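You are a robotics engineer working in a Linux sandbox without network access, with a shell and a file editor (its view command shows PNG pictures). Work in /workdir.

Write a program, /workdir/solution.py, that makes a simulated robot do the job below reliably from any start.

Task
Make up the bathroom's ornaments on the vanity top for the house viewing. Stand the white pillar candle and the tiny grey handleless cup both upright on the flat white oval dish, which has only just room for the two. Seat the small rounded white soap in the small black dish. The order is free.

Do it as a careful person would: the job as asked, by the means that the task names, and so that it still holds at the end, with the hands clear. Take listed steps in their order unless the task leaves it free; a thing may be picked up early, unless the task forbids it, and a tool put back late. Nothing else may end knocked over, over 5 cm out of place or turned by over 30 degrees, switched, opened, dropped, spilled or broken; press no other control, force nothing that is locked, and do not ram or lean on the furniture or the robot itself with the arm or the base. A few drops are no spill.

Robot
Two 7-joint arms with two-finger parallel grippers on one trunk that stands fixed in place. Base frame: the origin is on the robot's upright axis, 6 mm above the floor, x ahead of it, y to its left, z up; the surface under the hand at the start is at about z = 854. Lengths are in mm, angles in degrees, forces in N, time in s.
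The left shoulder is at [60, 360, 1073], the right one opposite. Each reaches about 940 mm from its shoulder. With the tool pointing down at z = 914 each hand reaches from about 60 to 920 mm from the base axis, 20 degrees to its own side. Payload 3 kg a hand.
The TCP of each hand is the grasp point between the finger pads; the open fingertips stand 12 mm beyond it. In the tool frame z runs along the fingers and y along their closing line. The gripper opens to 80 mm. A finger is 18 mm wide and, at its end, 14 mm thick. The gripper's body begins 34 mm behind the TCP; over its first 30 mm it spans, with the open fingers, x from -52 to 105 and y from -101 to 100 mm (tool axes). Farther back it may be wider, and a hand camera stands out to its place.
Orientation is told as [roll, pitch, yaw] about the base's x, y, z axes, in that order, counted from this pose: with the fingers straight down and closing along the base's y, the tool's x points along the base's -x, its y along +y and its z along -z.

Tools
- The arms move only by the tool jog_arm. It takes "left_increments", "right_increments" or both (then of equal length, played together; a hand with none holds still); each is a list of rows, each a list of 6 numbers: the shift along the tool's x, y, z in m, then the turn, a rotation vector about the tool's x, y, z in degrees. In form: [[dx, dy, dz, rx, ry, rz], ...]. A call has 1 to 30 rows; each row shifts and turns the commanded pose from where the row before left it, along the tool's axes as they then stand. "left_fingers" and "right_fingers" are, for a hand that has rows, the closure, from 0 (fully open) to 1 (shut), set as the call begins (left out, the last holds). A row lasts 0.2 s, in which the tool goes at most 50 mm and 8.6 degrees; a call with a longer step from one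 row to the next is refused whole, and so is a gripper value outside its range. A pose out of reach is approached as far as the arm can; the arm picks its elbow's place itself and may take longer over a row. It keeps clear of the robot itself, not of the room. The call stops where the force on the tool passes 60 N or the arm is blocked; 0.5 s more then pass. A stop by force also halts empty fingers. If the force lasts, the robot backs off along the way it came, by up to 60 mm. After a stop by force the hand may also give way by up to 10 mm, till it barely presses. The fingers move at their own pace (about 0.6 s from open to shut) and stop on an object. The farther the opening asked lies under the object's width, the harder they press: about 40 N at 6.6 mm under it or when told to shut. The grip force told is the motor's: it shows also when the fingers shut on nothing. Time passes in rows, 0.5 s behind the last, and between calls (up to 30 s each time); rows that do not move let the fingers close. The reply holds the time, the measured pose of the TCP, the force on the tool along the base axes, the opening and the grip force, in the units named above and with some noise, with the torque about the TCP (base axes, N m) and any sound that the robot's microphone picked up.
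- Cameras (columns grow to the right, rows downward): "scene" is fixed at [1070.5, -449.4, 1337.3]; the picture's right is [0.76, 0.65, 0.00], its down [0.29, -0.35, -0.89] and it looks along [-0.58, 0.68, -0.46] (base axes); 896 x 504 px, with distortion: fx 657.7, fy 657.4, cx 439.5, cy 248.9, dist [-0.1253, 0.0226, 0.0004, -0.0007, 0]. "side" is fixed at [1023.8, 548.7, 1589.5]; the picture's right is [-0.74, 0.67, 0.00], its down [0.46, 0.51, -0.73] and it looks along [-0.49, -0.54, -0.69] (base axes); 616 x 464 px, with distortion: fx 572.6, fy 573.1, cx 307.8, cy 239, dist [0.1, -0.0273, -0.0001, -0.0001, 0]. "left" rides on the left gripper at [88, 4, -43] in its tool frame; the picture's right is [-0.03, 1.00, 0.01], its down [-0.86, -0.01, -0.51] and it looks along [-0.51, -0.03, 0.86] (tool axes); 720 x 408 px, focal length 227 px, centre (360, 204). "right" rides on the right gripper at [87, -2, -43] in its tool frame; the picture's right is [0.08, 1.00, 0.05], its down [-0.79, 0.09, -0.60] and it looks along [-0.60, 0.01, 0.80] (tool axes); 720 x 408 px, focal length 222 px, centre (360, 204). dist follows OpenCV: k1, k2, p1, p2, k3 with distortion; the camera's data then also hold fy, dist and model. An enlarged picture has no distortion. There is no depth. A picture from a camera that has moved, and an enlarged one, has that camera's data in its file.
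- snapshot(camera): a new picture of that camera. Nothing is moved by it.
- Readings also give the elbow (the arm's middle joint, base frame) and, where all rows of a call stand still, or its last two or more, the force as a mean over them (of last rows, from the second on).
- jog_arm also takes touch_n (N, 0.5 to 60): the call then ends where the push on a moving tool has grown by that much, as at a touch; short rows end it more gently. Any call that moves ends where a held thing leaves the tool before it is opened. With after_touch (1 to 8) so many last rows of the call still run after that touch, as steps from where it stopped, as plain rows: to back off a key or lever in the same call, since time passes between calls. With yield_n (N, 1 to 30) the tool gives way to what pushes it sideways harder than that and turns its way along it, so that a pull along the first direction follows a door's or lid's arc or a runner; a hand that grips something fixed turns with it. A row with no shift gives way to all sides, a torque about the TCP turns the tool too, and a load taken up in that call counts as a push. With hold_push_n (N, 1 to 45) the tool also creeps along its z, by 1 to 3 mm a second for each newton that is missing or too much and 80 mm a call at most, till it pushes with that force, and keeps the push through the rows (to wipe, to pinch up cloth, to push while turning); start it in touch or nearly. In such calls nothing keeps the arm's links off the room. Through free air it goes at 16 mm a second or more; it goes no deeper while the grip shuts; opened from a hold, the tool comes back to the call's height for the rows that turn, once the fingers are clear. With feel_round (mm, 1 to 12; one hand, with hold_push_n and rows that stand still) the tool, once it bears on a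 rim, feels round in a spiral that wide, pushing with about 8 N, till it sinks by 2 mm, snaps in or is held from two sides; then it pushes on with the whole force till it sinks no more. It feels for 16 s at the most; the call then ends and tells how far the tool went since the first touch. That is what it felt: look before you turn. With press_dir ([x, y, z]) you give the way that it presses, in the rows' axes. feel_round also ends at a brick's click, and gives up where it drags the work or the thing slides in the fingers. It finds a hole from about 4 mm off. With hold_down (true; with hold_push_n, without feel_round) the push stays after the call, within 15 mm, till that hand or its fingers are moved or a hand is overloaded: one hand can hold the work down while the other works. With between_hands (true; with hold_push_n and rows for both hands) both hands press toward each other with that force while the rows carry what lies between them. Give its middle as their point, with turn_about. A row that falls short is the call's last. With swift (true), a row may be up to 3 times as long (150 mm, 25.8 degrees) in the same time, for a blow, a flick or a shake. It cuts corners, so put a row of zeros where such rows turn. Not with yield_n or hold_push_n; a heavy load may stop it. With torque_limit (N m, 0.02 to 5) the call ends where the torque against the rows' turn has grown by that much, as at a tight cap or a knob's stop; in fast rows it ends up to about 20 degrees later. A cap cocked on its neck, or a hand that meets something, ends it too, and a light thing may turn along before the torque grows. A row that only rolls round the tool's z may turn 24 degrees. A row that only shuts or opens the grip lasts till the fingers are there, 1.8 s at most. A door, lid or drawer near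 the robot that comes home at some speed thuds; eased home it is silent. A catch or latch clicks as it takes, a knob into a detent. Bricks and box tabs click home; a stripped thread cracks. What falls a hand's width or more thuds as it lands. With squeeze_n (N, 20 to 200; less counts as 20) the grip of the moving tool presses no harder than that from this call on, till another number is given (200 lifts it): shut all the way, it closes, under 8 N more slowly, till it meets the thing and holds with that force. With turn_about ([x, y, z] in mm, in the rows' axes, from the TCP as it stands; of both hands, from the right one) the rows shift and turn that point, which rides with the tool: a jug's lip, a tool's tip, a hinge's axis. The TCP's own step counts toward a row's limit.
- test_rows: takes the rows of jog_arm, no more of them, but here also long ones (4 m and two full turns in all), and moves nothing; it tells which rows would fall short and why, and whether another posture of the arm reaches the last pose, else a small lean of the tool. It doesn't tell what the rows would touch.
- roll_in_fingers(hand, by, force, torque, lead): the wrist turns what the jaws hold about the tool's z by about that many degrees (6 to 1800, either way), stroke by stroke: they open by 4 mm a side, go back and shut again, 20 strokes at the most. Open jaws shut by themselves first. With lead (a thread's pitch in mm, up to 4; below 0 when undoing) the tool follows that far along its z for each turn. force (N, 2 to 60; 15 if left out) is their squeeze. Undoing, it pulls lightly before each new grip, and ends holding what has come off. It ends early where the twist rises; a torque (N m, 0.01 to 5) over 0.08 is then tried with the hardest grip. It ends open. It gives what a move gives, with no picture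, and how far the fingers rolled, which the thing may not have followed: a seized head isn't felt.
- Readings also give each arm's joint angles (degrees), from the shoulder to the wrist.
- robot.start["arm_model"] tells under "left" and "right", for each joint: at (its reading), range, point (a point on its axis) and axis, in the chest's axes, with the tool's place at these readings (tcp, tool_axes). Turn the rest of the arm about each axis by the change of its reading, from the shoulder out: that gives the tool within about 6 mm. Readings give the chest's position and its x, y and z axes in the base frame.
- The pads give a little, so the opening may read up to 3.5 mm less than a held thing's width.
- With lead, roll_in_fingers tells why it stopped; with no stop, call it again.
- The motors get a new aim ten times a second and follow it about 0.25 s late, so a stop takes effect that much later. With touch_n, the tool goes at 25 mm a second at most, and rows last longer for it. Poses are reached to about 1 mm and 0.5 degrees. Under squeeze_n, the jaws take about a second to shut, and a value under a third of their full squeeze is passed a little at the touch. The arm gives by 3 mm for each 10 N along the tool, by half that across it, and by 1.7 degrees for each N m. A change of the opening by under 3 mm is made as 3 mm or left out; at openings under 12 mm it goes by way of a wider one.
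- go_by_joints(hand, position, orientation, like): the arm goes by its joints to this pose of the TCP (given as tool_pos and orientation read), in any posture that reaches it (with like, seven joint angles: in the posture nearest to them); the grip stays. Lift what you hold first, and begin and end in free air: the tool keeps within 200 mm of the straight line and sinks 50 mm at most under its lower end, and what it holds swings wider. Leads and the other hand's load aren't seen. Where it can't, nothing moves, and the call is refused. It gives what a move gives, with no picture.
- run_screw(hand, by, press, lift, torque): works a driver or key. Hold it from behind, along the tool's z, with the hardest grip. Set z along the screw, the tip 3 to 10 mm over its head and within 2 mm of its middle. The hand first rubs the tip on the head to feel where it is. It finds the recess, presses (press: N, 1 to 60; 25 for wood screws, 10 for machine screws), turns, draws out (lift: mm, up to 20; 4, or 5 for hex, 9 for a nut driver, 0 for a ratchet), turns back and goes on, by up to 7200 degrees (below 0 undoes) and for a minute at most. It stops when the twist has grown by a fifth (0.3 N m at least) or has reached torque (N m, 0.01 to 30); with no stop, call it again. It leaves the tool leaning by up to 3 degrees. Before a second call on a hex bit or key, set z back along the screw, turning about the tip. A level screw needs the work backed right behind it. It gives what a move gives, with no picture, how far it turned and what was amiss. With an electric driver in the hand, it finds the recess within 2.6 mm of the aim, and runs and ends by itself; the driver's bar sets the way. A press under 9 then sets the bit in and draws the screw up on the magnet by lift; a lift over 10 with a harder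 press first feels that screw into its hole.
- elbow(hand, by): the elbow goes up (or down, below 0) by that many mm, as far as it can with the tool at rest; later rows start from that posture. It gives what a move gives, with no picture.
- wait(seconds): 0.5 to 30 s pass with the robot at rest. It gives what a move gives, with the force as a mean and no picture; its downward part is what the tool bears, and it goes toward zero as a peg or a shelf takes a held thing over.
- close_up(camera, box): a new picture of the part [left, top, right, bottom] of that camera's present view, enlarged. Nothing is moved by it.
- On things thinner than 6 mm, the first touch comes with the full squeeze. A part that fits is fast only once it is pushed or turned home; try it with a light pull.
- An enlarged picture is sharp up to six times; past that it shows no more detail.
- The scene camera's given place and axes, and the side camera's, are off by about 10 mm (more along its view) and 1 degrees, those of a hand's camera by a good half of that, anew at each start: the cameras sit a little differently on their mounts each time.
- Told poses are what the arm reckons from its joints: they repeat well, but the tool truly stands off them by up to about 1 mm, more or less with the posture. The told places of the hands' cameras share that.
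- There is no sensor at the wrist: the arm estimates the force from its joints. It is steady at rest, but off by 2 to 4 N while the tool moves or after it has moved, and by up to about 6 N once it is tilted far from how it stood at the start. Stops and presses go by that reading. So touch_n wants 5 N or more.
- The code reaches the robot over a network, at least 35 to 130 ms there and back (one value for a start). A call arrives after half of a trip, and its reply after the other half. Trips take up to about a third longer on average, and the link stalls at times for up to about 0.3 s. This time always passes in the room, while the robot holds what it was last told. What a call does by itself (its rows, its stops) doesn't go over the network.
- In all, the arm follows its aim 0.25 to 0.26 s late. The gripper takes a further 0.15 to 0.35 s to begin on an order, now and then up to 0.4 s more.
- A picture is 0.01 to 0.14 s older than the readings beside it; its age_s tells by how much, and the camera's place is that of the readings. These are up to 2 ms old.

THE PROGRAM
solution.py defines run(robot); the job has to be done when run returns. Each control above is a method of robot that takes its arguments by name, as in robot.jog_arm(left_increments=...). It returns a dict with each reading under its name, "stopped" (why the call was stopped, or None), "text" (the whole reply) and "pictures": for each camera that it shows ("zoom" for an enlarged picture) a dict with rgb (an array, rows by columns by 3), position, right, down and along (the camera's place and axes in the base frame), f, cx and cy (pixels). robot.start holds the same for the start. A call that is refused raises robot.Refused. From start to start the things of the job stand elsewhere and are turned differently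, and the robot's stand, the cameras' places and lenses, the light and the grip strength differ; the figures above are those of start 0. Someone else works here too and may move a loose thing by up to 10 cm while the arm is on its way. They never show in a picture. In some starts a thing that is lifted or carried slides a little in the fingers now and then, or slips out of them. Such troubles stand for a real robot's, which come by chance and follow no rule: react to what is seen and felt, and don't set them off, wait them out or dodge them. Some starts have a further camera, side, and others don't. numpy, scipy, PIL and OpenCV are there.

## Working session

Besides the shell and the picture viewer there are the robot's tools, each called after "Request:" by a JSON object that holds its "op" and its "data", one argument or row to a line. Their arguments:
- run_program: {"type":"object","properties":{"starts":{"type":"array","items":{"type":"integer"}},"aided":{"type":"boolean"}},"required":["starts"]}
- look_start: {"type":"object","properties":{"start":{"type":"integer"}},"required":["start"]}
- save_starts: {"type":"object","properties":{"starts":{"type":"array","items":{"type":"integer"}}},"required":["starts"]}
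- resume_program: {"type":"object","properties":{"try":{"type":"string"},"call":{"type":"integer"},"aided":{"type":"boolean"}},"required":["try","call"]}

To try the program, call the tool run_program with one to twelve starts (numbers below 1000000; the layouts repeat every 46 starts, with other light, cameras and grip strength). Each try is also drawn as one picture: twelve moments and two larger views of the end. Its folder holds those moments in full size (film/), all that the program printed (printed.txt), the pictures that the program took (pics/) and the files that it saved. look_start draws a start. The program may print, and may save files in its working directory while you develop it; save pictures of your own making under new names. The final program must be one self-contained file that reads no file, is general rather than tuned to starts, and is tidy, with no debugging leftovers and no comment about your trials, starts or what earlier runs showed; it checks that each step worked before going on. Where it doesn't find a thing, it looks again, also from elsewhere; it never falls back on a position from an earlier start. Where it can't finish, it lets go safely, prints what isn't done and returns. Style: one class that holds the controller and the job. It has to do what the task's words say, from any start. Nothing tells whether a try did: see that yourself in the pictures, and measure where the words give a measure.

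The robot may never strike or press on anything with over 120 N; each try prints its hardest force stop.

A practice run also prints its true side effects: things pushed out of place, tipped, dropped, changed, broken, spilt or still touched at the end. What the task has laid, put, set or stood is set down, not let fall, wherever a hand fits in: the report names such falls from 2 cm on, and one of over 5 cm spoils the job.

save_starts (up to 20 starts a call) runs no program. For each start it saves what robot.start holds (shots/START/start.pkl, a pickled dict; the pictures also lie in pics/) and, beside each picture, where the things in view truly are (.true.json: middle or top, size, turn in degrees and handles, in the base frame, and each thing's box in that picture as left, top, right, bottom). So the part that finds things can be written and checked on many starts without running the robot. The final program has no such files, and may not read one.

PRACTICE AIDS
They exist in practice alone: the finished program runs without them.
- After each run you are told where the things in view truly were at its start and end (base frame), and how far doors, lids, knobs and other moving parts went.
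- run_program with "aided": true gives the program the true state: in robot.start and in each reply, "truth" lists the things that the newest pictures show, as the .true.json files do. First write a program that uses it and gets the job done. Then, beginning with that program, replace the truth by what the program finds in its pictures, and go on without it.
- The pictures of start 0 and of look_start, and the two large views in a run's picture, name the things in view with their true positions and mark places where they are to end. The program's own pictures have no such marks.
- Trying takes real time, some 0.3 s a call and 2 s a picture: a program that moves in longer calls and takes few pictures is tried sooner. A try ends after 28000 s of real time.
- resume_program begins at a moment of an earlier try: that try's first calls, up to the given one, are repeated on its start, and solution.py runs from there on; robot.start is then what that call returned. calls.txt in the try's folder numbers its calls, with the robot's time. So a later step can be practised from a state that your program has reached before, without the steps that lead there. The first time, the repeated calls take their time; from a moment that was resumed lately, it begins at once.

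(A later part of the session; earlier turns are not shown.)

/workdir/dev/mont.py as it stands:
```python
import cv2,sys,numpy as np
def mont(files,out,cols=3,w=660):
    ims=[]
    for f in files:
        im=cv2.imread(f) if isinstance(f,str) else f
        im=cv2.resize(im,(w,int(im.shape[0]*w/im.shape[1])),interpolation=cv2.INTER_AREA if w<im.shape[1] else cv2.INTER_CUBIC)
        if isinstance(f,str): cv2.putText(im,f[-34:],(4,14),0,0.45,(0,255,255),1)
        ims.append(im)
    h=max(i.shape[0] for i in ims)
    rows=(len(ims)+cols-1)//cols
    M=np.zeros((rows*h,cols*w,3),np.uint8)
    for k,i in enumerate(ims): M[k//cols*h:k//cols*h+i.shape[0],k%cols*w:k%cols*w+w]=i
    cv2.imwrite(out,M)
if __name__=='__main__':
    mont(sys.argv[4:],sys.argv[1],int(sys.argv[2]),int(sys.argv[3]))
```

```bash
cd /workdir; ls runs/002_start0 runs/002_start0/pics; cut -c1-420 runs/002_start0/printed.txt | grep -v "^\[{" | head -70 | sed "s/'position.*'f'/f/" | cut -c1-260; head -20 runs/002_start0/calls.txt | cut -c1-200
```

```text
runs/002_start0:
calls.txt
film
film.png
pics
printed.txt
solution.py

runs/002_start0/pics:
000_left.json
000_left.png
000_right.json
000_right.png
000_scene.json
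000_scene.png
000_side.json
000_side.png
001_zoom.json
001_zoom.png
002_zoom.json
002_zoom.png
005_right.json
005_right.png
006_zoom.json
006_zoom.png
007_zoom.json
007_zoom.png
008_zoom.json
008_zoom.png
009_zoom.json
009_zoom.png
010_zoom.json
010_zoom.png
011_zoom.json
011_zoom.png
012_zoom.json
012_zoom.png
016_left.json
016_left.png
017_zoom.json
017_zoom.png
018_zoom.json
018_zoom.png
019_zoom.json
019_zoom.png
020_zoom.json
020_zoom.png
021_zoom.json
021_zoom.png
022_zoom.json
022_zoom.png
023_zoom.json
023_zoom.png
027_zoom.json
027_zoom.png
030_zoom.json
030_zoom.png
032_zoom.json
032_zoom.png
036_zoom.json
036_zoom.png
/workdir/runs/002_start0 2 3.13.15 (main, Aug  5 2026, 12:25:43) [GCC 15.3.0]
zoom [118, 8, 382, 272] {f: 1201.2, 'cx': 808.5, 'cy': 462.1, 'age_s': 0.034, 'rgb': (506, 896, 3)} ['stopped', 'text', '1.83 times; it has an f, cx and cy of its own', 'truth', 'pictures'] 0.8679969310760498
zoom [479, 10, 613, 144] {f: 2372.5, 'cx': 54.7, 'cy': 885.7, 'age_s': 0.027, 'rgb': (506, 896, 3)} ['stopped', 'text', '3.61 times; it has an f, cx and cy of its own', 'truth', 'pictures'] 0.6105804443359375
move right [ 600. -100. 1180.] [0, 0, 0] -> [600.0, -99.2, 1180.0] [-0.1, 0.1, 0.1] [18.3, 6.9, 8.1, 93.8, -1.0, 79.5, 26.4] [1.4, 0.5, -1.4] None 1.1 [] 0.66
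clock: 1.1
left_tool_pos: [552.5, 410.0, 1088.3]
left_orientation: [-0.1, 0.0, 0.0]
left_ft_force: [0.1, 0.0, -0.1]
left_torque: [-0.03, -0.02, 0.06]
left_finger_gap: 80.0
left_grip_force: 0.1
left_joint angles: [-3.8, -9.7, -2.0, 127.1, -0.2, 62.6, -5.6]
left_elbow: [88.0, 365.0, 1398.1]
right_tool_pos: [600.0, -99.2, 1180.0]
right_orientation: [-0.1, 0.1, 0.1]
right_ft_force: [1.4, 0.5, -1.4]
right_torque: [-0.09, 0.1, 0.04]
right_finger_gap: 80.0
right_grip_force: 0.0
right_joint angles: [18.3, 6.9, 8.1, 93.8, -1.0, 79.5, 26.4]
right_elbow: [169.1, -311.9, 1377.0]
right joints allow a turn about the tool's z of: [90.0, -230.0]
chest position: [0.0, -0.1, 1072.7]
chest axes: [[1.0, -0.0001, 0.0], [0.0001, 1.0, 0.0], [0.0, 0.0, 1.0]]
dict_keys(['stopped', 'text', 'clock', 'left_tool_pos', 'left_orientation', 'left_ft_force', 'left_torque', 'left_finger_gap', 'left_grip_force', 'left_joint angles', 'left_elbow', 'right_tool_pos', 'right_orientation', 'right_ft_force', 'right_torque', 'right
clock: 2.2
left_tool_pos: [552.5, 410.1, 1088.2]
left_orientation: [-0.1, 0.0, 0.0]
left_ft_force: [0.1, -0.1, 0.0]
left_mean force: [0.05, -0.05, 0.02]
left_torque: [-0.06, -0.04, 0.07]
left_finger_gap: 80.0
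left_grip_force: 0.1
left_joint angles: [-3.8, -9.7, -2.0, 127.1, -0.2, 62.6, -5.6]
left_elbow: [88.0, 365.0, 1398.1]
right_tool_pos: [599.9, -99.7, 1180.1]
right_orientation: [0.0, 0.0, 0.0]
right_ft_force: [1.1, 0.4, -1.1]
right_mean force: [1.2, 0.4, -1.18]
right_torque: [-0.07, 0.06, 0.04]
right_finger_gap: 80.0
right_grip_force: 0.0
right_joint angles: [18.2, 6.7, 8.0, 94.0, -1.0, 79.3, 26.3]
right_elbow: [169.1, -311.9, 1377.0]
chest position: [0.0, -0.1, 1072.7]
chest axes: [[1.0, 0.0, 0.0], [0.0, 1.0, 0.0], [0.0, 0.0, 1.0]]
taken dict_keys(['stopped', 'text', 'taken', 'truth', 'pictures']) 0.4794001579284668
[180, 0, 540, 204] {f: 445.1, 'cx': 360.0, 'cy': 408.0, 'age_s': 0.037, 'rgb': (408, 720, 3)} 0.4091193675994873
[200, 0, 520, 280] {f: 324.3, 'cx': 360.0, 'cy': 297.3, 'age_s': 0.031, 'rgb': (408, 720, 3)} 0.3377830982208252
[0, 0, 720, 408] {f: 222.5, 'cx': 360.0, 'cy': 204.0, 'age_s': 0.024, 'rgb': (408, 720, 3)} 0.35674142837524414
[240, 60, 480, 196] {f: 667.6, 'cx': 360.0, 'cy': 432.0, 'age_s': 0.041, 'rgb': (408, 720, 3)} 0.36498546600341797
zoom [326, 134, 409, 217] {f: 1094.0, 'cx': 323.1, 'cy': 344.1, 'age_s': 0.035, 'rgb': (408, 720, 3)} ['stopped', 'text', '4.92 times; it has an f, cx and cy of its own', 'truth', 'pictures'] 0.34992456436157227
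zoom [372, 200, 438, 266] {f: 1375.7, 'cx': 81.8, 'cy': 24.7, 'age_s': 0.028, 'rgb': (408, 720, 3)} ['stopped', 'text', '6.18 times; it has an f, cx and cy of its own', 'truth', 'pictures'] 0.32611536979675293
zoom [321, 81, 408, 168] {f: 1043.7, 'cx': 338.9, 'cy': 576.8, 'age_s': 0.055, 'rgb': (408, 720, 3)} ['stopped', 'text', '4.69 times; it has an f, cx and cy of its own', 'truth', 'pictures'] 0.3117189407348633
move right [ 450. -350. 1180.] [0, 0, 0] -> [449.6, -350.4, 1179.3] [0.1, 0.0, 0.0] [7.9, -31.0, -5.3, 133.1, -2.6, 77.8, 3.9] [2.0, 2.1, 1.1] None 4.8 [] 1.38
move left [ 680.  270. 1050.] [0, 0, 0] -> [679.4, 270.1, 1050.2] [-0.1, 0.0, 0.0] [3.7, 14.5, 4.9, 102.7, -1.2, 62.9, 9.0] [0.4, 1.5, 0.7] None 7.1 [] 1.37
zoom [297, 182, 411, 296] {f: 812.9, 'cx': 381.5, 'cy': 78.7, 'age_s': 0.028, 'rgb': (408, 720, 3)} ['stopped', 'text', '3.58 times; it has an f, cx and cy of its own', 'truth', 'pictures'] 0.3576812744140625
zoom [295, 43, 440, 188] {f: 639.1, 'cx': 338.9, 'cy': 453.0, 'age_s': 0.055, 'rgb': (408, 720, 3)} ['stopped', 'text', '2.81 times; it has an f, cx and cy of its own', 'truth', 'pictures'] 0.34763455390930176
zoom [327, 344, 457, 474] {f: 2483.4, 'cx': 630.5, 'cy': -360.3, 'age_s': 0.051, 'rgb': (506, 896, 3)} ['stopped', 'text', '3.78 times; it has an f, cx and cy of its own', 'truth', 'pictures'] 0.5864274501800537
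zoom [491, 365, 623, 496] {f: 2417.2, 'cx': 5.7, 'cy': -428.8, 'age_s': 0.045, 'rgb': (506, 896, 3)} ['stopped', 'text', '3.68 times; it has an f, cx and cy of its own', 'truth', 'pictures'] 0.5594964027404785
zoom [274, 349, 395, 469] {f: 2670.5, 'cx': 881.7, 'cy': -408.1, 'age_s': 0.049, 'rgb': (506, 896, 3)} ['stopped', 'text', '4.06 times; it has an f, cx and cy of its own', 'truth', 'pictures'] 0.5377457141876221
zoom [564, 260, 663, 359] {f: 3292.1, 'cx': -435.3, 'cy': -56.0, 'age_s': 0.032, 'rgb': (506, 896, 3)} ['stopped', 'text', '5.01 times; it has an f, cx and cy of its own', 'truth', 'pictures'] 0.5770556926727295
zoom [485, 234, 574, 322] {f: 3750.0, 'cx': -68.2, 'cy': 85.5, 'age_s': 0.036, 'rgb': (506, 896, 3)} ['stopped', 'text', '5.70 times; it has an f, cx and cy of its own', 'truth', 'pictures'] 0.592618465423584
move left [ 680.  270. 1150.] [0, 0, 0] -> [680.3, 269.1, 1149.8] [0.2, 0.1, -0.1] [3.9, 12.1, 5.0, 91.2, -1.3, 76.8, 9.0] [-0.6, 2.1, -0.1] None 9.5 [] 1.17
move left [ 600.  200. 1100.] [0, 0, 90] -> [600.6, 200.1, 1099.8] [0.0, 0.0, 90.4] [11.9, 1.6, 4.6, 112.3, -0.2, 66.1, 106.9] [0.7, 2.4, 0.7] None 12.4 [] 1.92
zoom [415, 54, 560, 198] {f: 2258.6, 'cx': 280.1, 'cy': 680.5, 'age_s': 0.044, 'rgb': (506, 896, 3)} ['stopped', 'text', '3.43 times; it has an f, cx and cy of its own', 'truth', 'pictures'] 0.8331499099731445
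move left [ 600.  200. 1100.] [0, 0, 180] -> [599.9, 200.0, 1099.7] [-0.2, -0.1, 148.7] [72.9, 98.6, -126.3, 105.4, 89.0, 127.0, 118.6] [-0.3, 1.5, 0.0] None 17.8 [] 3.65
zoom [415, 54, 560, 198] {f: 2258.6, 'cx': 280.1, 'cy': 680.5, 'age_s': 0.027, 'rgb': (506, 896, 3)} ['stopped', 'text', '3.43 times; it has an f, cx and cy of its own', 'truth', 'pictures'] 0.8618245124816895
move left [ 600.  200. 1100.] [0, 0, 90] -> [599.7, 200.0, 1099.4] [0.0, 0.4, 90.1] [83.2, 80.6, -113.5, 106.3, 74.0, 109.6, 62.3] [0.0, 0.9, -0.1] None 20.0 [] 1.6
zoom [415, 54, 560, 198] {f: 2258.6, 'cx': 280.1, 'cy': 680.5, 'age_s': 0.046, 'rgb': (506, 896, 3)} ['stopped', 'text', '3.43 times; it has an f, cx and cy of its own', 'truth', 'pictures'] 0.620180606842041
1 0.1 s close_up
2 0.1 s close_up
3 1.1 s jog_arm
4 2.2 s wait
5 2.2 s snapshot
6 2.3 s close_up
7 2.3 s close_up
8 2.4 s close_up
9 2.4 s close_up
10 2.5 s close_up
11 2.6 s close_up
12 2.6 s close_up
13 4.8 s jog_arm
14 7.1 s jog_arm
15 7.1 s snapshot
16 7.2 s close_up
17 7.2 s close_up
18 7.3 s close_up
19 7.4 s close_up
20 7.4 s close_up
```

```bash
cd /workdir; P=runs/002_start0/pics; python3 dev/mont.py dev/m1.jpg 2 720 $P/006_zoom.png $P/007_zoom.png $P/010_zoom.png $P/011_zoom.png $P/012_zoom.png $P/016_left.png $P/017_zoom.png $P/018_zoom.png;  python3 dev/mont.py dev/m2.jpg 3 600 $P/019_zoom.png $P/020_zoom.png $P/021_zoom.png $P/022_zoom.png $P/023_zoom.png $P/001_zoom.png $P/027_zoom.png $P/030_zoom.png $P/036_zoom.png
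```

```text
(no output)
```

View /workdir/dev/m1.jpg

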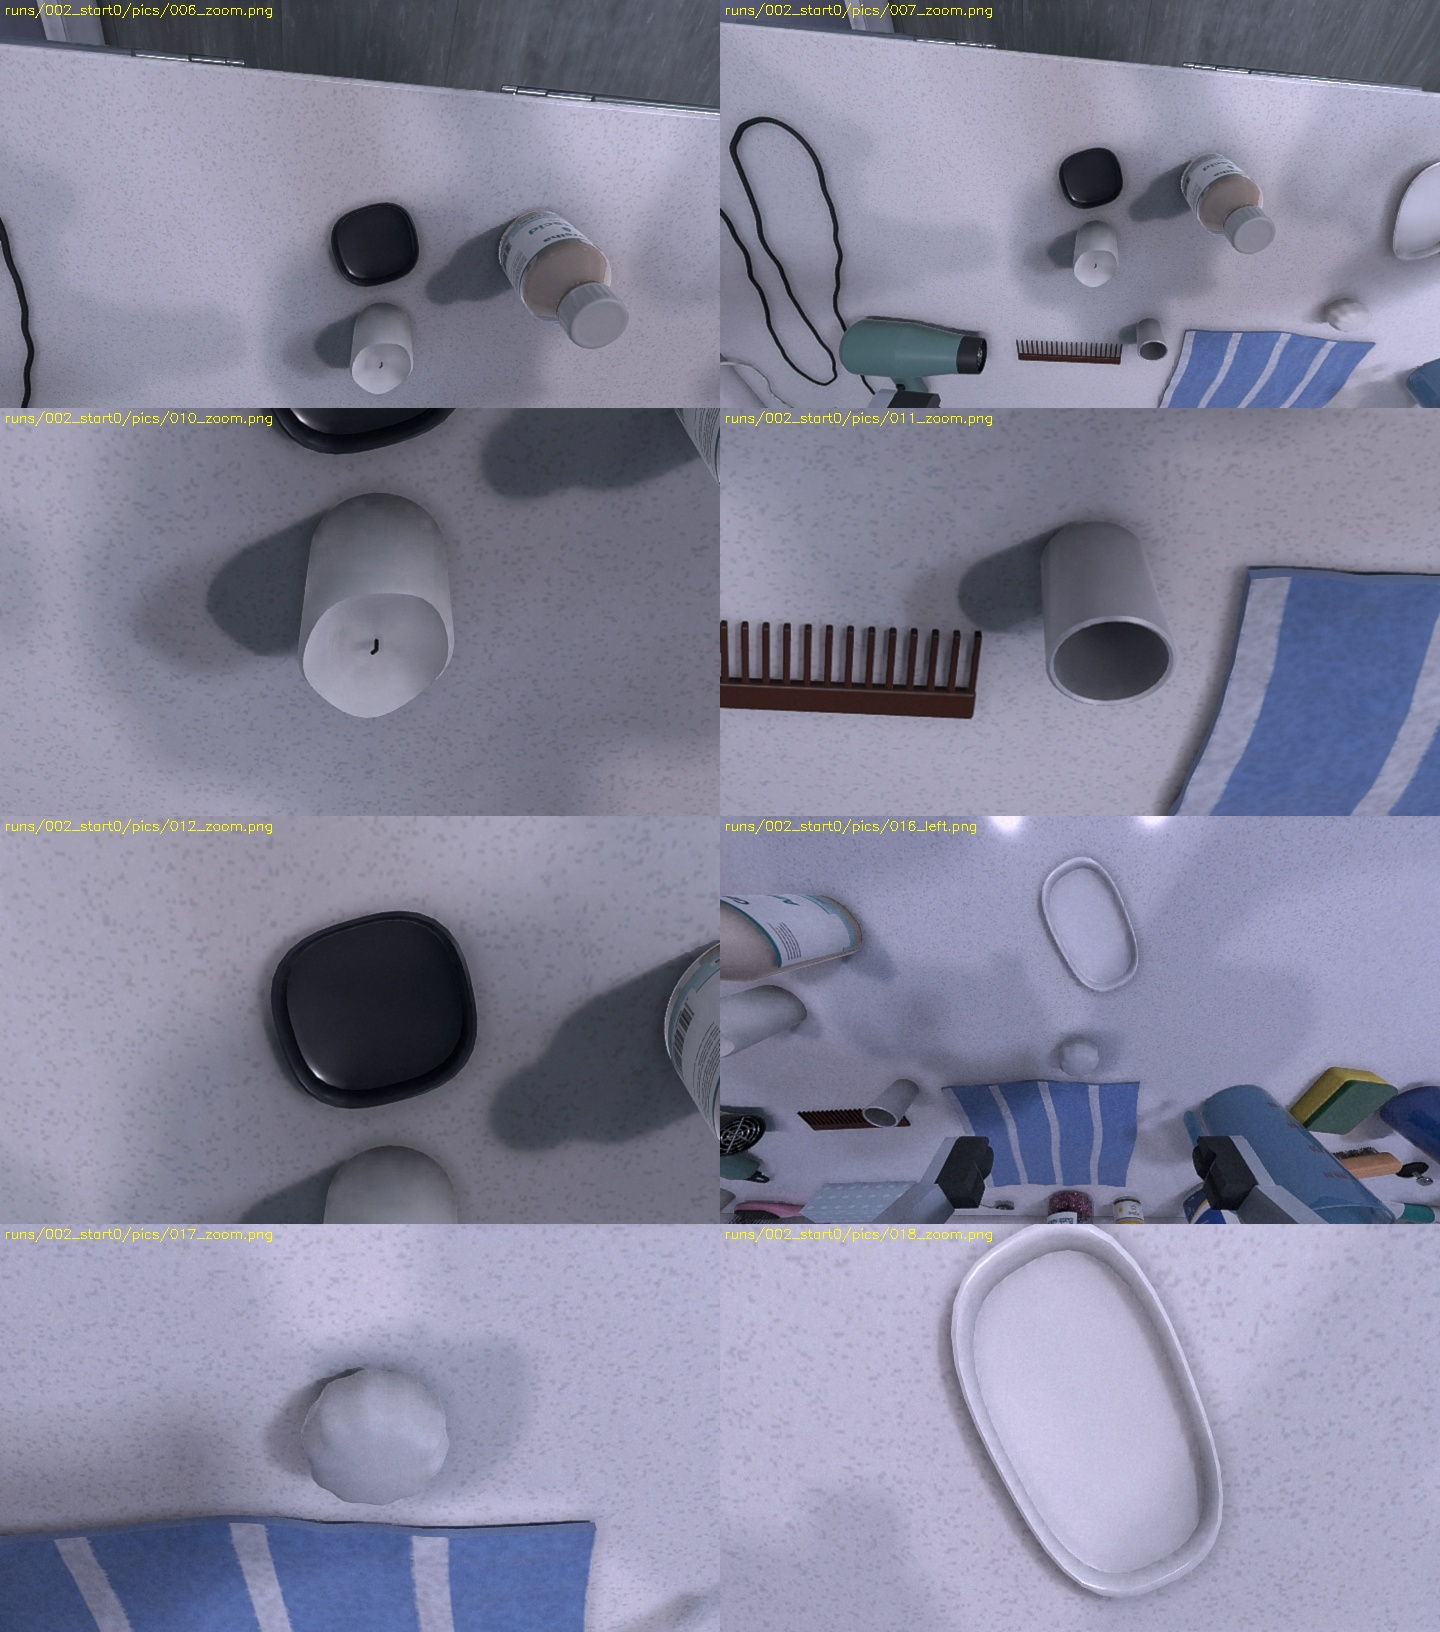

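View /workdir/dev/m2.jpg

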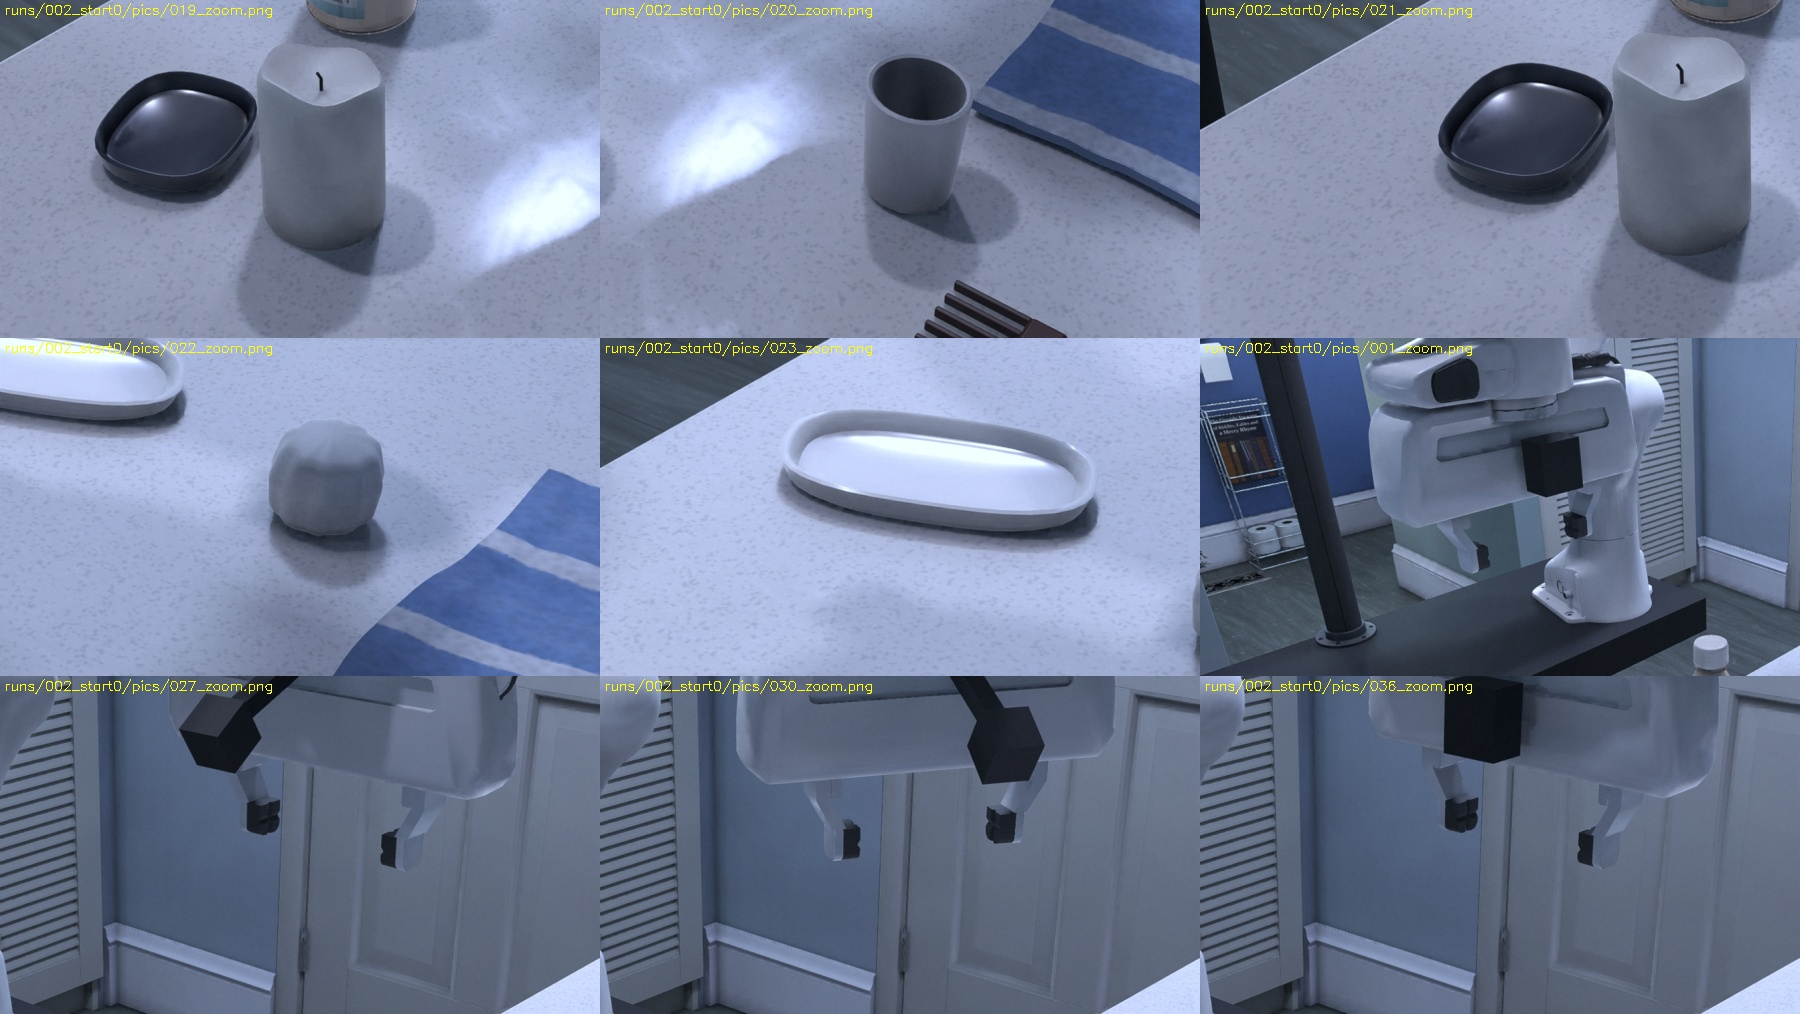

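```bash
cd /workdir; df -h . | tail -1; cat > dev/survey_prog.py <<'E'
import numpy as np, pickle
from scipy.spatial.transform import Rotation as Rot
D=np.diag([-1.,1,-1])
def RR(p): return Rot.from_euler('ZY',[p[3],p[4]],degrees=True).as_matrix()@D
S=[(560,-450,0,0),(560,-270,0,15),(560,-90,0,0),(660,-130,-70,0),(720,-300,0,20),(660,-450,90,0),(770,-450,180,20),(770,-270,180,12),(750,-90,180,25)]
def run(robot):
    last=[robot.start]; yaw={'left':0,'right':0}; log=[]
    def rows(h,goal,n):
        r=last[0]; o=r[h+'_orientation']; p=np.array(r[h+'_tool_pos']); R=Rot.from_euler('xyz',o,degrees=True).as_matrix()@D
        a=np.r_[p,o[2]+360*round((yaw[h]-o[2])/360),o[1]]; out=[]
        if n is None: return int(np.ceil(max(1,np.linalg.norm((goal-a)[:3])/40,np.linalg.norm((goal-a)[3:])/7.9)))
        for i in range(1,n+1):
            b=a+(goal-a)*i/n; R1=RR(b)
            out.append(list(R.T@(b[:3]-p)/1000)+list(Rot.from_matrix(R.T@R1).as_rotvec(degrees=True))); p,R=b[:3],R1
        yaw[h]=goal[3]
        return out+[[0]*6]*2
    def move(g):
        g={h:np.array(v,float) for h,v in g.items()}
        n=max(rows(h,g[h],None) for h in g); rr={h:rows(h,g[h],n) for h in g}
        for i in range(0,n+2,30):
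            last[0]=r=robot.jog_arm(**{h+'_increments':rr[h][i:i+30] for h in g})
        for h in g: print(h,g[h],r[h+'_tool_pos'],r[h+'_orientation'],r[h+'_joint angles'],r['stopped'],r['clock'])
    move({h:last[0][h+'_tool_pos'][:2]+[1175,0,0] for h in yaw})
    for k in range(9):
        x,y,a,t=S[k]; X,Y,A,T=S[k//3*3+2-k%3]
        move({'right':[x,y,1175,a,t],'left':[X,-Y,1175,-A,T]})
        for h in yaw:
            pics=[];tr={}
            for v in (0,136):
                for u in (0,240,480):
                    r=robot.close_up(camera=h,box=[u,v,u+240,v+136]); pics.append({a:b for a,b in r['pictures']['zoom'].items() if a!='rgb'})
                    tr.update({t['name']:t for t in r.get('truth',[])})
            log.append(dict(hand=h,pics=pics,truth=tr,read={a:b for a,b in last[0].items() if a!='pictures'}))
    pickle.dump(log,open('log.pkl','wb'))
E
cp dev/survey_prog.py solution.py
```

```text
/dev/vda        252G  1.5G   80G   2% /
```

Request:
{"op": "run_program", "data": {
  "starts": [0,1,4,17],
  "aided": true
}}

```text
start 0: the program ran to its end; ended at 37 s after 119 calls; force stops 0; side effects: none; picture: runs/003_start0/film.png
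truly, at the start (base frame, mm): pillar candle middle [702.0, -87.0, 893.0], turned -113.0 degrees; oval candle dish middle [630.0, 276.0, 860.0], turned 25.0 degrees; votive cup middle [838.0, 6.0, 880.0], turned 7.0 degrees; guest soap middle [772.0, 258.0, 873.0], turned 97.0 degrees; guest soap dish top [627.0, -100.0, 858.0], turned 110.0 degrees; lid middle [618.0, 24.0, 984.0], turned -90.0 degrees; medicine bottle middle [618.0, 24.0, 922.0], turned -90.0 degrees; small soap dish middle [627.0, -100.0, 860.0], turned 110.0 degrees; measuring jug middle [884.0, 478.0, 927.0], turned -108.0 degrees; sponge middle [857.0, 614.0, 871.0]; wide-tooth comb middle [907.0, -109.0, 857.0], turned -86.0 degrees
truly, at the end (base frame, mm): pillar candle middle [702.0, -87.0, 893.0], turned -113.0 degrees; oval candle dish middle [630.0, 276.0, 860.0], turned 25.0 degrees; votive cup middle [838.0, 6.0, 880.0], turned 7.0 degrees; guest soap middle [772.0, 258.0, 873.0], turned 97.0 degrees; guest soap dish top [627.0, -100.0, 858.0], turned 110.0 degrees; lid middle [618.0, 24.0, 984.0], turned -90.0 degrees; measuring jug middle [884.0, 478.0, 927.0], turned -108.0 degrees; medicine bottle middle [618.0, 24.0, 922.0], turned -90.0 degrees; small soap dish middle [627.0, -100.0, 860.0], turned 110.0 degrees; sponge middle [857.0, 614.0, 871.0]; wide-tooth comb middle [907.0, -109.0, 857.0], turned -86.0 degrees; rubber duck middle [1007.0, 593.0, 892.0], turned -130.0 degrees; hair dryer middle [956.0, -336.0, 884.0], turned 90.0 degrees; rinsing cup middle [868.0, 744.0, 894.0], turned -170.0 degrees; face cloth middle [970.0, 204.0, 857.0], its own corners [[1120.0, 61.0, 857.0], [1114.0, 343.0, 858.0], [829.0, 342.0, 857.0], [835.0, 60.0, 859.0]], 100% lying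 open
truly, parts that move: hair dryer switch slides from 0 (shut) to 18 (open) mm: -0 at the start, -0 to -0 on the way, -0 at the end; top right vanity drawer slides from 0 (shut) to 615 (open) mm: 0 at the start, 0 to 0 on the way, 0 at the end
.5 -120.2 1175.     0.     0. ] [566.6, -120.5, 1175.1] [0.0, 0.0, 0.0] [17.6, -0.5, 7.6, 103.8, 0.1, 76.8, 25.2] None 1.6
right [ 560. -450. 1175.    0.    0.] [560.4, -450.0, 1175.5] [0.0, 0.0, 0.0] [2.0, -10.0, -11.3, 114.2, -2.0, 75.6, -8.6] None 4.3
left [ 560.   90. 1175.    0.    0.] [561.0, 90.5, 1173.9] [0.1, 0.0, 0.0] [10.9, 1.1, 17.5, 102.1, -0.4, 77.0, 28.6] None 4.3
right [ 560. -270. 1175.    0.   15.] [559.6, -269.2, 1174.8] [0.1, 15.1, 0.2] [10.1, 0.1, -0.9, 100.8, 2.5, 94.0, 8.9] None 7.0
left [ 560.  270. 1175.    0.   15.] [559.7, 270.5, 1175.5] [0.0, 14.9, 0.0] [1.5, 0.0, 7.7, 100.8, 2.4, 93.9, 9.0] None 7.0
right [ 560.  -90. 1175.    0.    0.] [560.6, -90.6, 1174.9] [-0.1, 0.0, -0.2] [19.3, 1.0, 9.1, 102.0, -0.2, 77.1, 28.7] None 9.6
left [ 560.  450. 1175.    0.    0.] [560.0, 449.5, 1174.7] [0.0, 0.2, 0.0] [-7.1, -9.6, -2.8, 114.1, -0.5, 75.7, -9.8] None 9.6
right [ 660. -130. 1175.  -70.    0.] [660.3, -129.9, 1174.9] [-0.1, 0.1, -69.8] [18.5, 15.4, 2.9, 82.9, -0.6, 81.8, 91.2] None 13.7
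left [ 660.  450. 1175.  -90.    0.] [660.2, 449.9, 1174.8] [0.0, 0.2, -90.0] [-5.7, 8.1, -3.0, 93.0, 0.3, 78.9, -98.7] None 13.7
right [ 720. -300. 1175.    0.   20.] [715.2, -292.5, 1174.8] [0.0, 18.8, -3.4] [3.4, 48.9, 4.8, 26.0, -0.3, 123.7, 10.4] None 17.6
left [ 720.  300. 1175.    0.   20.] [715.6, 307.7, 1176.0] [-0.2, 18.6, -4.7] [6.2, 46.0, -4.8, 31.0, 3.3, 121.6, -1.1] None 17.6
right [ 660. -450. 1175.   90.    0.] [660.2, -449.8, 1175.2] [0.0, 0.0, 89.7] [-15.8, 8.2, 8.0, 92.8, -1.2, 79.1, -97.4] None 21.9
left [ 660.  130. 1175.   70.    0.] [659.7, 130.2, 1174.0] [0.0, -0.2, 70.0] [27.5, 15.2, -7.6, 83.5, 1.8, 81.4, 89.8] None 21.9
right [ 770. -450. 1175.  180.   20.] [769.7, -450.2, 1174.3] [-0.2, 19.9, -179.9] [-22.2, 17.4, 16.9, 87.2, -2.9, 56.4, -185.8] None 30.6
left [ 750.   90. 1175. -180.   25.] [749.9, 90.3, 1174.7] [0.3, 24.8, -179.9] [6.6, 21.4, 20.4, 83.2, -20.9, 55.1, -147.0] None 30.6
right [ 770. -270. 1175.  180.   12.] [769.2, -269.7, 1174.6] [0.5, 11.9, -179.7] [-7.9, 23.1, 20.3, 76.5, -11.0, 70.3, -167.4] None 33.3
left [ 770.  270. 1175. -180.   12.] [769.7, 269.3, 1175.7] [-0.1, 11.9, 179.8] [-6.8, 23.0, 18.8, 76.3, -9.9, 70.3, -168.0] None 33.3
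right [ 750.  -90. 1175.  180.   25.] [750.9, -89.6, 1176.0] [-0.6, 25.1, 179.4] [5.2, 21.6, 22.2, 82.9, -21.7, 55.2, -146.2] None 35.9
left [ 770.  450. 1175. -180.   20.] [770.0, 450.0, 1175.8] [0.0, 20.2, 180.0] [-21.1, 17.2, 15.6, 87.3, -2.7, 56.1, -185.8] None 35.9

start 1: the program ran to its end; ended at 40 s after 119 calls; force stops 0; side effects: none; picture: runs/003_start1/film.png
truly, at the start (base frame, mm): pillar candle middle [763.0, 293.0, 908.0], turned -74.0 degrees; oval candle dish middle [691.0, 155.0, 875.0], turned -36.0 degrees; votive cup middle [700.0, 21.0, 895.0], turned 77.0 degrees; guest soap middle [808.0, -189.0, 888.0], turned 50.0 degrees; guest soap dish top [803.0, -84.0, 873.0], turned 79.0 degrees; body lotion pump bottle pump middle [648.0, -114.0, 1068.0], slid to -0.0 (shut 0.0, open 13.0); body lotion pump bottle middle [640.0, -120.0, 958.0], turned -141.0 degrees; small soap dish middle [803.0, -84.0, 875.0], turned 79.0 degrees; measuring jug middle [927.0, 434.0, 942.0], turned -46.0 degrees
truly, at the end (base frame, mm): pillar candle middle [763.0, 293.0, 908.0], turned -74.0 degrees; oval candle dish middle [691.0, 155.0, 875.0], turned -36.0 degrees; votive cup middle [700.0, 21.0, 895.0], turned 77.0 degrees; guest soap middle [808.0, -189.0, 888.0], turned 50.0 degrees; guest soap dish top [803.0, -84.0, 873.0], turned 79.0 degrees; body lotion pump bottle pump middle [648.0, -114.0, 1068.0], slid to -0.0 (shut 0.0, open 13.0); body lotion pump bottle middle [640.0, -120.0, 958.0], turned -141.0 degrees; measuring jug middle [927.0, 434.0, 942.0], turned -46.0 degrees; small soap dish middle [803.0, -84.0, 875.0], turned 79.0 degrees; sponge middle [857.0, 603.0, 886.0]; spray bottle trigger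 middle [1120.0, 526.0, 1095.0], turned to -0.0 degrees (shut 0.0, open 20.0); rubber duck middle [1008.0, 595.0, 907.0], turned -126.0 degrees; rinsing cup middle [857.0, 734.0, 909.0], turned -166.0 degrees; wide-tooth comb middle [1027.0, -61.0, 872.0], turned 64.0 degrees; hair dryer middle [1032.0, -335.0, 899.0], turned 95.0 degrees; spray bottle middle [1155.0, 516.0, 1004.0], turned -16.0 degrees
truly, parts that move: body lotion pump bottle pump slides from 0 (shut) to 13 (open) mm: -0 at the start, -0 to -0 on the way, -0 at the end; hair dryer switch slides from 0 (shut) to 18 (open) mm: -0 at the start, -0 to -0 on the way, -0 at the end; top left vanity drawer slides from 0 (shut) to 615 (open) mm: 0 at the start, 0 to 0 on the way, 0 at the end; spray bottle trigger turns from 0 (shut) to 20 (open) degrees: -0 at the start, -0 to -0 on the way, -0 at the end
-241.3 1175.     0.     0. ] [597.5, -241.6, 1174.6] [0.1, 0.0, 0.0] [7.6, -2.3, 4.7, 106.0, 0.3, 76.3, 12.2] None 1.2
right [ 560. -450. 1175.    0.    0.] [560.3, -450.3, 1175.8] [0.1, 0.0, 0.0] [-2.3, -9.8, -7.3, 114.1, -1.2, 75.6, -9.2] None 3.4
left [ 560.   90. 1175.    0.    0.] [559.7, 90.1, 1174.9] [0.0, 0.0, 0.1] [13.7, 0.8, 14.8, 102.2, -0.2, 77.0, 28.6] None 3.4
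right [ 560. -270. 1175.    0.   15.] [559.9, -269.3, 1174.2] [-0.1, 15.1, -0.3] [6.1, 0.2, 3.2, 100.7, 2.4, 94.0, 9.4] None 6.6
left [ 560.  270. 1175.    0.   15.] [560.4, 270.4, 1174.8] [0.2, 14.9, -0.4] [4.2, 0.1, 5.1, 100.8, 2.1, 93.8, 8.8] None 6.6
right [ 560.  -90. 1175.    0.    0.] [559.5, -89.5, 1174.8] [0.0, -0.1, 0.1] [15.5, 0.8, 13.0, 102.2, -0.2, 76.9, 28.5] None 9.8
left [ 560.  450. 1175.    0.    0.] [559.2, 450.5, 1174.1] [-0.1, 0.1, 0.1] [-4.6, -9.8, -5.2, 114.4, -0.9, 75.6, -9.4] None 9.8
right [ 660. -130. 1175.  -70.    0.] [660.0, -130.2, 1174.7] [-0.3, -0.1, -69.7] [15.4, 15.5, 6.6, 82.8, -1.9, 82.0, 91.8] None 14.4
left [ 660.  450. 1175.  -90.    0.] [660.0, 450.0, 1175.9] [0.0, 0.0, -89.8] [-3.4, 8.1, -5.5, 92.8, 0.7, 79.1, -98.8] None 14.4
right [ 720. -300. 1175.    0.   20.] [715.5, -293.3, 1173.6] [0.0, 18.9, -3.1] [2.2, 48.3, 8.2, 27.4, -2.8, 123.1, 10.6] None 18.9
left [ 720.  300. 1175.    0.   20.] [716.1, 307.8, 1174.7] [0.0, 18.7, -5.2] [6.6, 49.3, -6.7, 25.2, 4.7, 124.3, -1.9] None 18.9
right [ 660. -450. 1175.   90.    0.] [659.8, -449.7, 1175.7] [-0.1, -0.1, 90.1] [-18.6, 8.1, 10.9, 92.9, -1.4, 79.0, -97.7] None 23.7
left [ 660.  130. 1175.   70.    0.] [659.8, 130.3, 1176.1] [0.2, 0.2, 70.0] [27.5, 15.5, -7.9, 82.7, 2.3, 82.1, 89.5] None 23.7
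right [ 770. -450. 1175.  180.   20.] [770.1, -449.8, 1174.9] [-0.1, 19.8, 179.7] [-24.4, 17.7, 19.6, 87.0, -4.4, 56.6, -184.5] None 32.9
left [ 750.   90. 1175. -180.   25.] [749.5, 90.1, 1174.9] [-0.1, 25.4, -179.9] [6.9, 21.0, 20.0, 83.7, -21.5, 54.6, -146.4] None 32.9
right [ 770. -270. 1175.  180.   12.] [769.5, -270.1, 1173.5] [0.2, 12.4, -179.8] [-10.1, 23.0, 23.0, 77.3, -11.8, 69.4, -166.9] None 36.1
left [ 770.  270. 1175. -180.   12.] [770.4, 269.9, 1175.0] [0.3, 11.9, 179.7] [-6.9, 23.1, 18.8, 76.2, -9.4, 70.1, -168.3] None 36.1
right [ 750.  -90. 1175.  180.   25.] [749.4, -90.1, 1175.4] [0.2, 24.7, -179.8] [3.4, 21.9, 24.5, 82.8, -23.2, 56.1, -146.0] None 39.2
left [ 770.  450. 1175. -180.   20.] [770.0, 450.3, 1174.8] [0.1, 19.8, -179.9] [-20.9, 17.4, 15.5, 86.9, -2.6, 56.6, -185.7] None 39.2

start 4: the program ran to its end; ended at 46 s after 119 calls; force stops 0; side effects: none; picture: runs/003_start4/film.png
truly, at the start (base frame, mm): pillar candle middle [647.0, -16.0, 901.0], turned 75.0 degrees; oval candle dish middle [733.0, 119.0, 868.0], turned 29.0 degrees; votive cup middle [587.0, 150.0, 888.0], turned -22.0 degrees; guest soap middle [771.0, -108.0, 881.0], turned -137.0 degrees; guest soap dish top [687.0, -83.0, 866.0], turned -168.0 degrees; shampoo cap middle [673.0, -262.0, 1073.0], turned -133.0 degrees; lid middle [720.0, 370.0, 953.0], turned -100.0 degrees; pill bottle middle [720.0, 370.0, 910.0], turned -100.0 degrees; shampoo bottle middle [673.0, -262.0, 970.0], turned -133.0 degrees; small soap dish middle [687.0, -83.0, 868.0], turned -168.0 degrees
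truly, at the end (base frame, mm): pillar candle middle [647.0, -16.0, 901.0], turned 75.0 degrees; oval candle dish middle [733.0, 119.0, 868.0], turned 29.0 degrees; votive cup middle [587.0, 150.0, 888.0], turned -22.0 degrees; guest soap middle [771.0, -108.0, 881.0], turned -137.0 degrees; guest soap dish top [687.0, -83.0, 866.0], turned -168.0 degrees; shampoo cap middle [673.0, -262.0, 1073.0], turned -133.0 degrees; lid middle [720.0, 370.0, 953.0], turned -100.0 degrees; pill bottle middle [720.0, 370.0, 910.0], turned -100.0 degrees; shampoo bottle middle [673.0, -262.0, 970.0], turned -133.0 degrees; measuring jug middle [946.0, 462.0, 935.0], turned -14.0 degrees; small soap dish middle [687.0, -83.0, 868.0], turned -168.0 degrees; sponge middle [884.0, 617.0, 879.0]; wide-tooth comb middle [945.0, -112.0, 865.0], turned 161.0 degrees; hair dryer middle [995.0, -331.0, 892.0], turned 91.0 degrees; rinsing cup middle [893.0, 747.0, 902.0], turned -169.0 degrees
truly, parts that move: fan switch turns from -7 (shut) to 7 (open) degrees: -7 at the start, -7 to -7 on the way, -7 at the end; hair dryer switch slides from 0 (shut) to 18 (open) mm: -0 at the start, -0 to -0 on the way, -0 at the end
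1 1175.     0.     0. ] [501.0, -154.4, 1175.1] [0.0, 0.0, 0.1] [16.3, -13.7, 7.8, 118.2, 1.9, 75.4, 23.3] None 1.4
right [ 560. -450. 1175.    0.    0.] [559.2, -450.3, 1175.1] [0.1, 0.0, 0.1] [2.8, -10.1, -12.0, 114.4, -2.1, 75.5, -8.6] None 4.1
left [ 560.   90. 1175.    0.    0.] [559.7, 89.8, 1175.4] [0.0, 0.0, 0.1] [10.1, 0.9, 18.4, 102.0, -0.3, 77.1, 28.7] None 4.1
right [ 560. -270. 1175.    0.   15.] [560.4, -269.7, 1174.5] [-0.1, 15.2, -0.2] [10.8, 0.3, -1.6, 100.6, 2.4, 94.1, 9.3] None 7.8
left [ 560.  270. 1175.    0.   15.] [560.3, 269.1, 1174.7] [-0.1, 14.9, -0.2] [0.8, 0.1, 8.5, 100.8, 2.4, 93.7, 8.9] None 7.8
right [ 560.  -90. 1175.    0.    0.] [560.3, -90.1, 1175.0] [-0.1, -0.3, -0.1] [20.1, 0.8, 8.4, 102.2, -0.4, 76.8, 28.7] None 11.4
left [ 560.  450. 1175.    0.    0.] [560.4, 450.8, 1175.3] [0.2, 0.1, -0.1] [-7.8, -9.6, -2.1, 114.0, -0.6, 75.7, -10.0] None 11.4
right [ 660. -130. 1175.  -70.    0.] [660.5, -130.3, 1174.8] [-0.4, 0.1, -69.9] [19.0, 15.6, 2.2, 82.6, -0.5, 82.2, 91.1] None 16.7
left [ 660.  450. 1175.  -90.    0.] [660.3, 450.5, 1174.8] [0.0, -0.3, -89.9] [-6.4, 8.2, -2.5, 92.8, 0.7, 79.1, -98.9] None 16.7
right [ 720. -300. 1175.    0.   20.] [716.0, -292.5, 1173.8] [0.2, 18.8, -3.2] [3.4, 48.1, 4.5, 27.6, 0.1, 122.9, 10.2] None 21.6
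left [ 720.  300. 1175.    0.   20.] [715.5, 307.5, 1174.0] [0.1, 18.9, -4.6] [5.6, 49.2, -3.3, 25.4, 2.2, 124.3, -0.6] None 21.6
right [ 660. -450. 1175.   90.    0.] [659.4, -449.5, 1175.8] [0.0, 0.1, 90.0] [-15.0, 8.0, 7.1, 93.0, -1.1, 79.0, -97.7] None 26.9
left [ 660.  130. 1175.   70.    0.] [659.7, 130.4, 1174.9] [0.0, -0.1, 69.8] [25.4, 15.3, -5.3, 83.2, 1.3, 81.7, 89.9] None 26.9
right [ 770. -450. 1175.  180.   20.] [770.3, -450.3, 1175.1] [-0.1, 19.9, 179.7] [-21.3, 17.5, 15.9, 86.9, -2.8, 56.5, -185.5] None 36.6
left [ 750.   90. 1175. -180.   25.] [750.0, 90.3, 1175.6] [0.1, 25.2, -179.7] [5.4, 21.4, 21.9, 83.3, -22.0, 55.1, -146.1] None 36.6
right [ 770. -270. 1175.  180.   12.] [768.3, -269.3, 1174.6] [0.0, 12.2, -179.7] [-7.6, 22.5, 19.7, 77.3, -10.1, 69.5, -167.9] None 40.4
left [ 770.  270. 1175. -180.   12.] [769.8, 269.8, 1174.2] [0.1, 12.0, 179.9] [-8.1, 23.1, 20.5, 76.5, -10.5, 70.0, -167.6] None 40.4
right [ 750.  -90. 1175.  180.   25.] [750.7, -90.4, 1174.7] [0.2, 25.0, 179.8] [6.0, 21.7, 21.3, 82.8, -22.0, 55.6, -146.3] None 44.1
left [ 770.  450. 1175. -180.   20.] [770.1, 449.6, 1175.9] [-0.2, 19.9, 179.9] [-22.3, 17.5, 17.3, 86.8, -3.5, 56.7, -185.4] None 44.1

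start 17: the program ran to its end; ended at 39 s after 119 calls; force stops 0; side effects: none; picture: runs/003_start17/film.png
truly, at the start (base frame, mm): pillar candle middle [610.0, -163.0, 898.0], turned 94.0 degrees; oval candle dish middle [765.0, 119.0, 866.0], turned 51.0 degrees; votive cup middle [659.0, 201.0, 886.0], turned -24.0 degrees; guest soap middle [568.0, -408.0, 879.0], turned -9.0 degrees; guest soap dish top [667.0, -43.0, 864.0], turned 11.0 degrees; lid middle [752.0, -378.0, 1100.0], turned -58.0 degrees; cleaner bottle middle [752.0, -378.0, 984.0], turned -58.0 degrees; toilet roll middle [705.0, 415.0, 910.0], turned 33.0 degrees; toilet roll middle [781.0, -204.0, 910.0], turned -168.0 degrees; measuring jug middle [874.0, 397.0, 933.0], turned -26.0 degrees; small soap dish middle [667.0, -43.0, 866.0], turned 11.0 degrees
truly, at the end (base frame, mm): pillar candle middle [610.0, -163.0, 898.0], turned 94.0 degrees; oval candle dish middle [765.0, 119.0, 866.0], turned 51.0 degrees; votive cup middle [659.0, 201.0, 886.0], turned -24.0 degrees; guest soap middle [568.0, -408.0, 879.0], turned -9.0 degrees; guest soap dish top [667.0, -43.0, 864.0], turned 11.0 degrees; measuring jug middle [874.0, 397.0, 933.0], turned -26.0 degrees; toilet roll middle [705.0, 415.0, 910.0], turned 33.0 degrees; toilet roll middle [781.0, -204.0, 910.0], turned -168.0 degrees; lid middle [752.0, -378.0, 1100.0], turned -58.0 degrees; small soap dish middle [667.0, -43.0, 866.0], turned 11.0 degrees; sponge middle [898.0, 518.0, 876.0]; cleaner bottle middle [752.0, -378.0, 984.0], turned -58.0 degrees; rinsing cup middle [917.0, 647.0, 900.0], turned -174.0 degrees; wide-tooth comb middle [966.0, -199.0, 863.0], turned -107.0 degrees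; rubber duck middle [1046.0, 487.0, 898.0], turned -134.0 degrees; face cloth middle [981.0, 102.0, 863.0], its own corners [[1120.0, -51.0, 863.0], [1134.0, 231.0, 864.0], [850.0, 249.0, 863.0], [836.0, -33.0, 865.0]], 100% lying open
truly, parts that move: hair dryer switch slides from 0 (shut) to 18 (open) mm: -0 at the start, -0 to -0 on the way, -0 at the end
1 -275.8 1175.     0.     0. ] [502.9, -275.8, 1175.1] [0.0, 0.0, 0.0] [5.3, -19.9, 4.7, 124.3, 1.7, 75.5, 9.3] None 1.5
right [ 560. -450. 1175.    0.    0.] [560.0, -450.2, 1175.2] [0.0, 0.0, 0.0] [-2.3, -9.9, -7.3, 114.3, -1.3, 75.5, -9.2] None 3.5
left [ 560.   90. 1175.    0.    0.] [559.1, 90.4, 1175.0] [0.0, 0.0, 0.1] [15.7, 0.8, 12.8, 102.2, -0.2, 77.1, 28.6] None 3.5
right [ 560. -270. 1175.    0.   15.] [559.7, -269.7, 1174.7] [-0.2, 15.0, -0.2] [6.2, 0.0, 3.1, 100.9, 2.2, 93.9, 9.4] None 6.5
left [ 560.  270. 1175.    0.   15.] [560.7, 269.2, 1175.4] [-0.1, 15.0, -0.4] [6.1, 0.2, 3.2, 100.5, 2.4, 94.0, 8.7] None 6.5
right [ 560.  -90. 1175.    0.    0.] [559.7, -90.6, 1176.1] [0.1, -0.1, -0.1] [15.5, 0.7, 12.9, 102.2, -0.1, 77.0, 28.5] None 9.5
left [ 560.  450. 1175.    0.    0.] [559.6, 451.3, 1174.9] [0.3, 0.1, 0.0] [-2.8, -9.9, -6.9, 114.3, -1.5, 75.5, -9.1] None 9.5
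right [ 660. -130. 1175.  -70.    0.] [660.5, -129.8, 1174.9] [-0.2, 0.1, -69.6] [15.4, 15.6, 6.6, 82.7, -1.7, 82.0, 91.6] None 13.9
left [ 660.  450. 1175.  -90.    0.] [660.5, 449.5, 1174.5] [-0.1, -0.2, -90.0] [-1.8, 8.2, -7.3, 92.8, 1.2, 79.1, -99.3] None 13.9
right [ 720. -300. 1175.    0.   20.] [715.9, -291.2, 1173.6] [0.2, 18.8, -3.7] [2.6, 50.1, 8.1, 24.1, -2.4, 124.4, 11.5] None 18.1
left [ 720.  300. 1175.    0.   20.] [716.3, 308.7, 1175.3] [-0.2, 18.6, -5.1] [7.1, 48.3, -8.5, 27.1, 6.0, 123.4, -2.2] None 18.1
right [ 660. -450. 1175.   90.    0.] [659.1, -449.9, 1176.1] [0.0, 0.2, 90.3] [-18.0, 8.0, 10.3, 93.1, -1.7, 79.0, -97.7] None 22.8
left [ 660.  130. 1175.   70.    0.] [659.2, 130.1, 1175.2] [0.0, -0.1, 70.1] [29.1, 15.3, -9.5, 83.3, 2.4, 81.6, 89.6] None 22.8
right [ 770. -450. 1175.  180.   20.] [770.5, -449.8, 1174.4] [0.0, 19.8, 179.7] [-23.8, 17.8, 19.0, 86.9, -4.3, 56.6, -184.6] None 31.7
left [ 750.   90. 1175. -180.   25.] [749.9, 90.5, 1175.2] [0.2, 25.0, -179.9] [7.9, 21.1, 18.8, 83.3, -20.2, 54.8, -147.3] None 31.7
right [ 770. -270. 1175.  180.   12.] [770.3, -270.1, 1174.5] [0.1, 12.1, 180.0] [-9.6, 23.3, 22.4, 76.6, -11.6, 70.0, -166.9] None 34.8
left [ 770.  270. 1175. -180.   12.] [770.4, 269.2, 1175.1] [-0.1, 11.8, 179.9] [-5.5, 23.2, 17.2, 75.8, -9.2, 70.5, -168.2] None 34.8
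right [ 750.  -90. 1175.  180.   25.] [749.4, -90.6, 1176.0] [0.0, 25.0, -180.0] [3.7, 21.6, 24.0, 83.1, -22.9, 55.6, -146.0] None 37.7
left [ 770.  450. 1175. -180.   20.] [769.9, 450.2, 1174.7] [0.1, 20.1, 179.9] [-19.8, 17.1, 14.1, 87.3, -1.8, 56.2, -186.4] None 37.7
```

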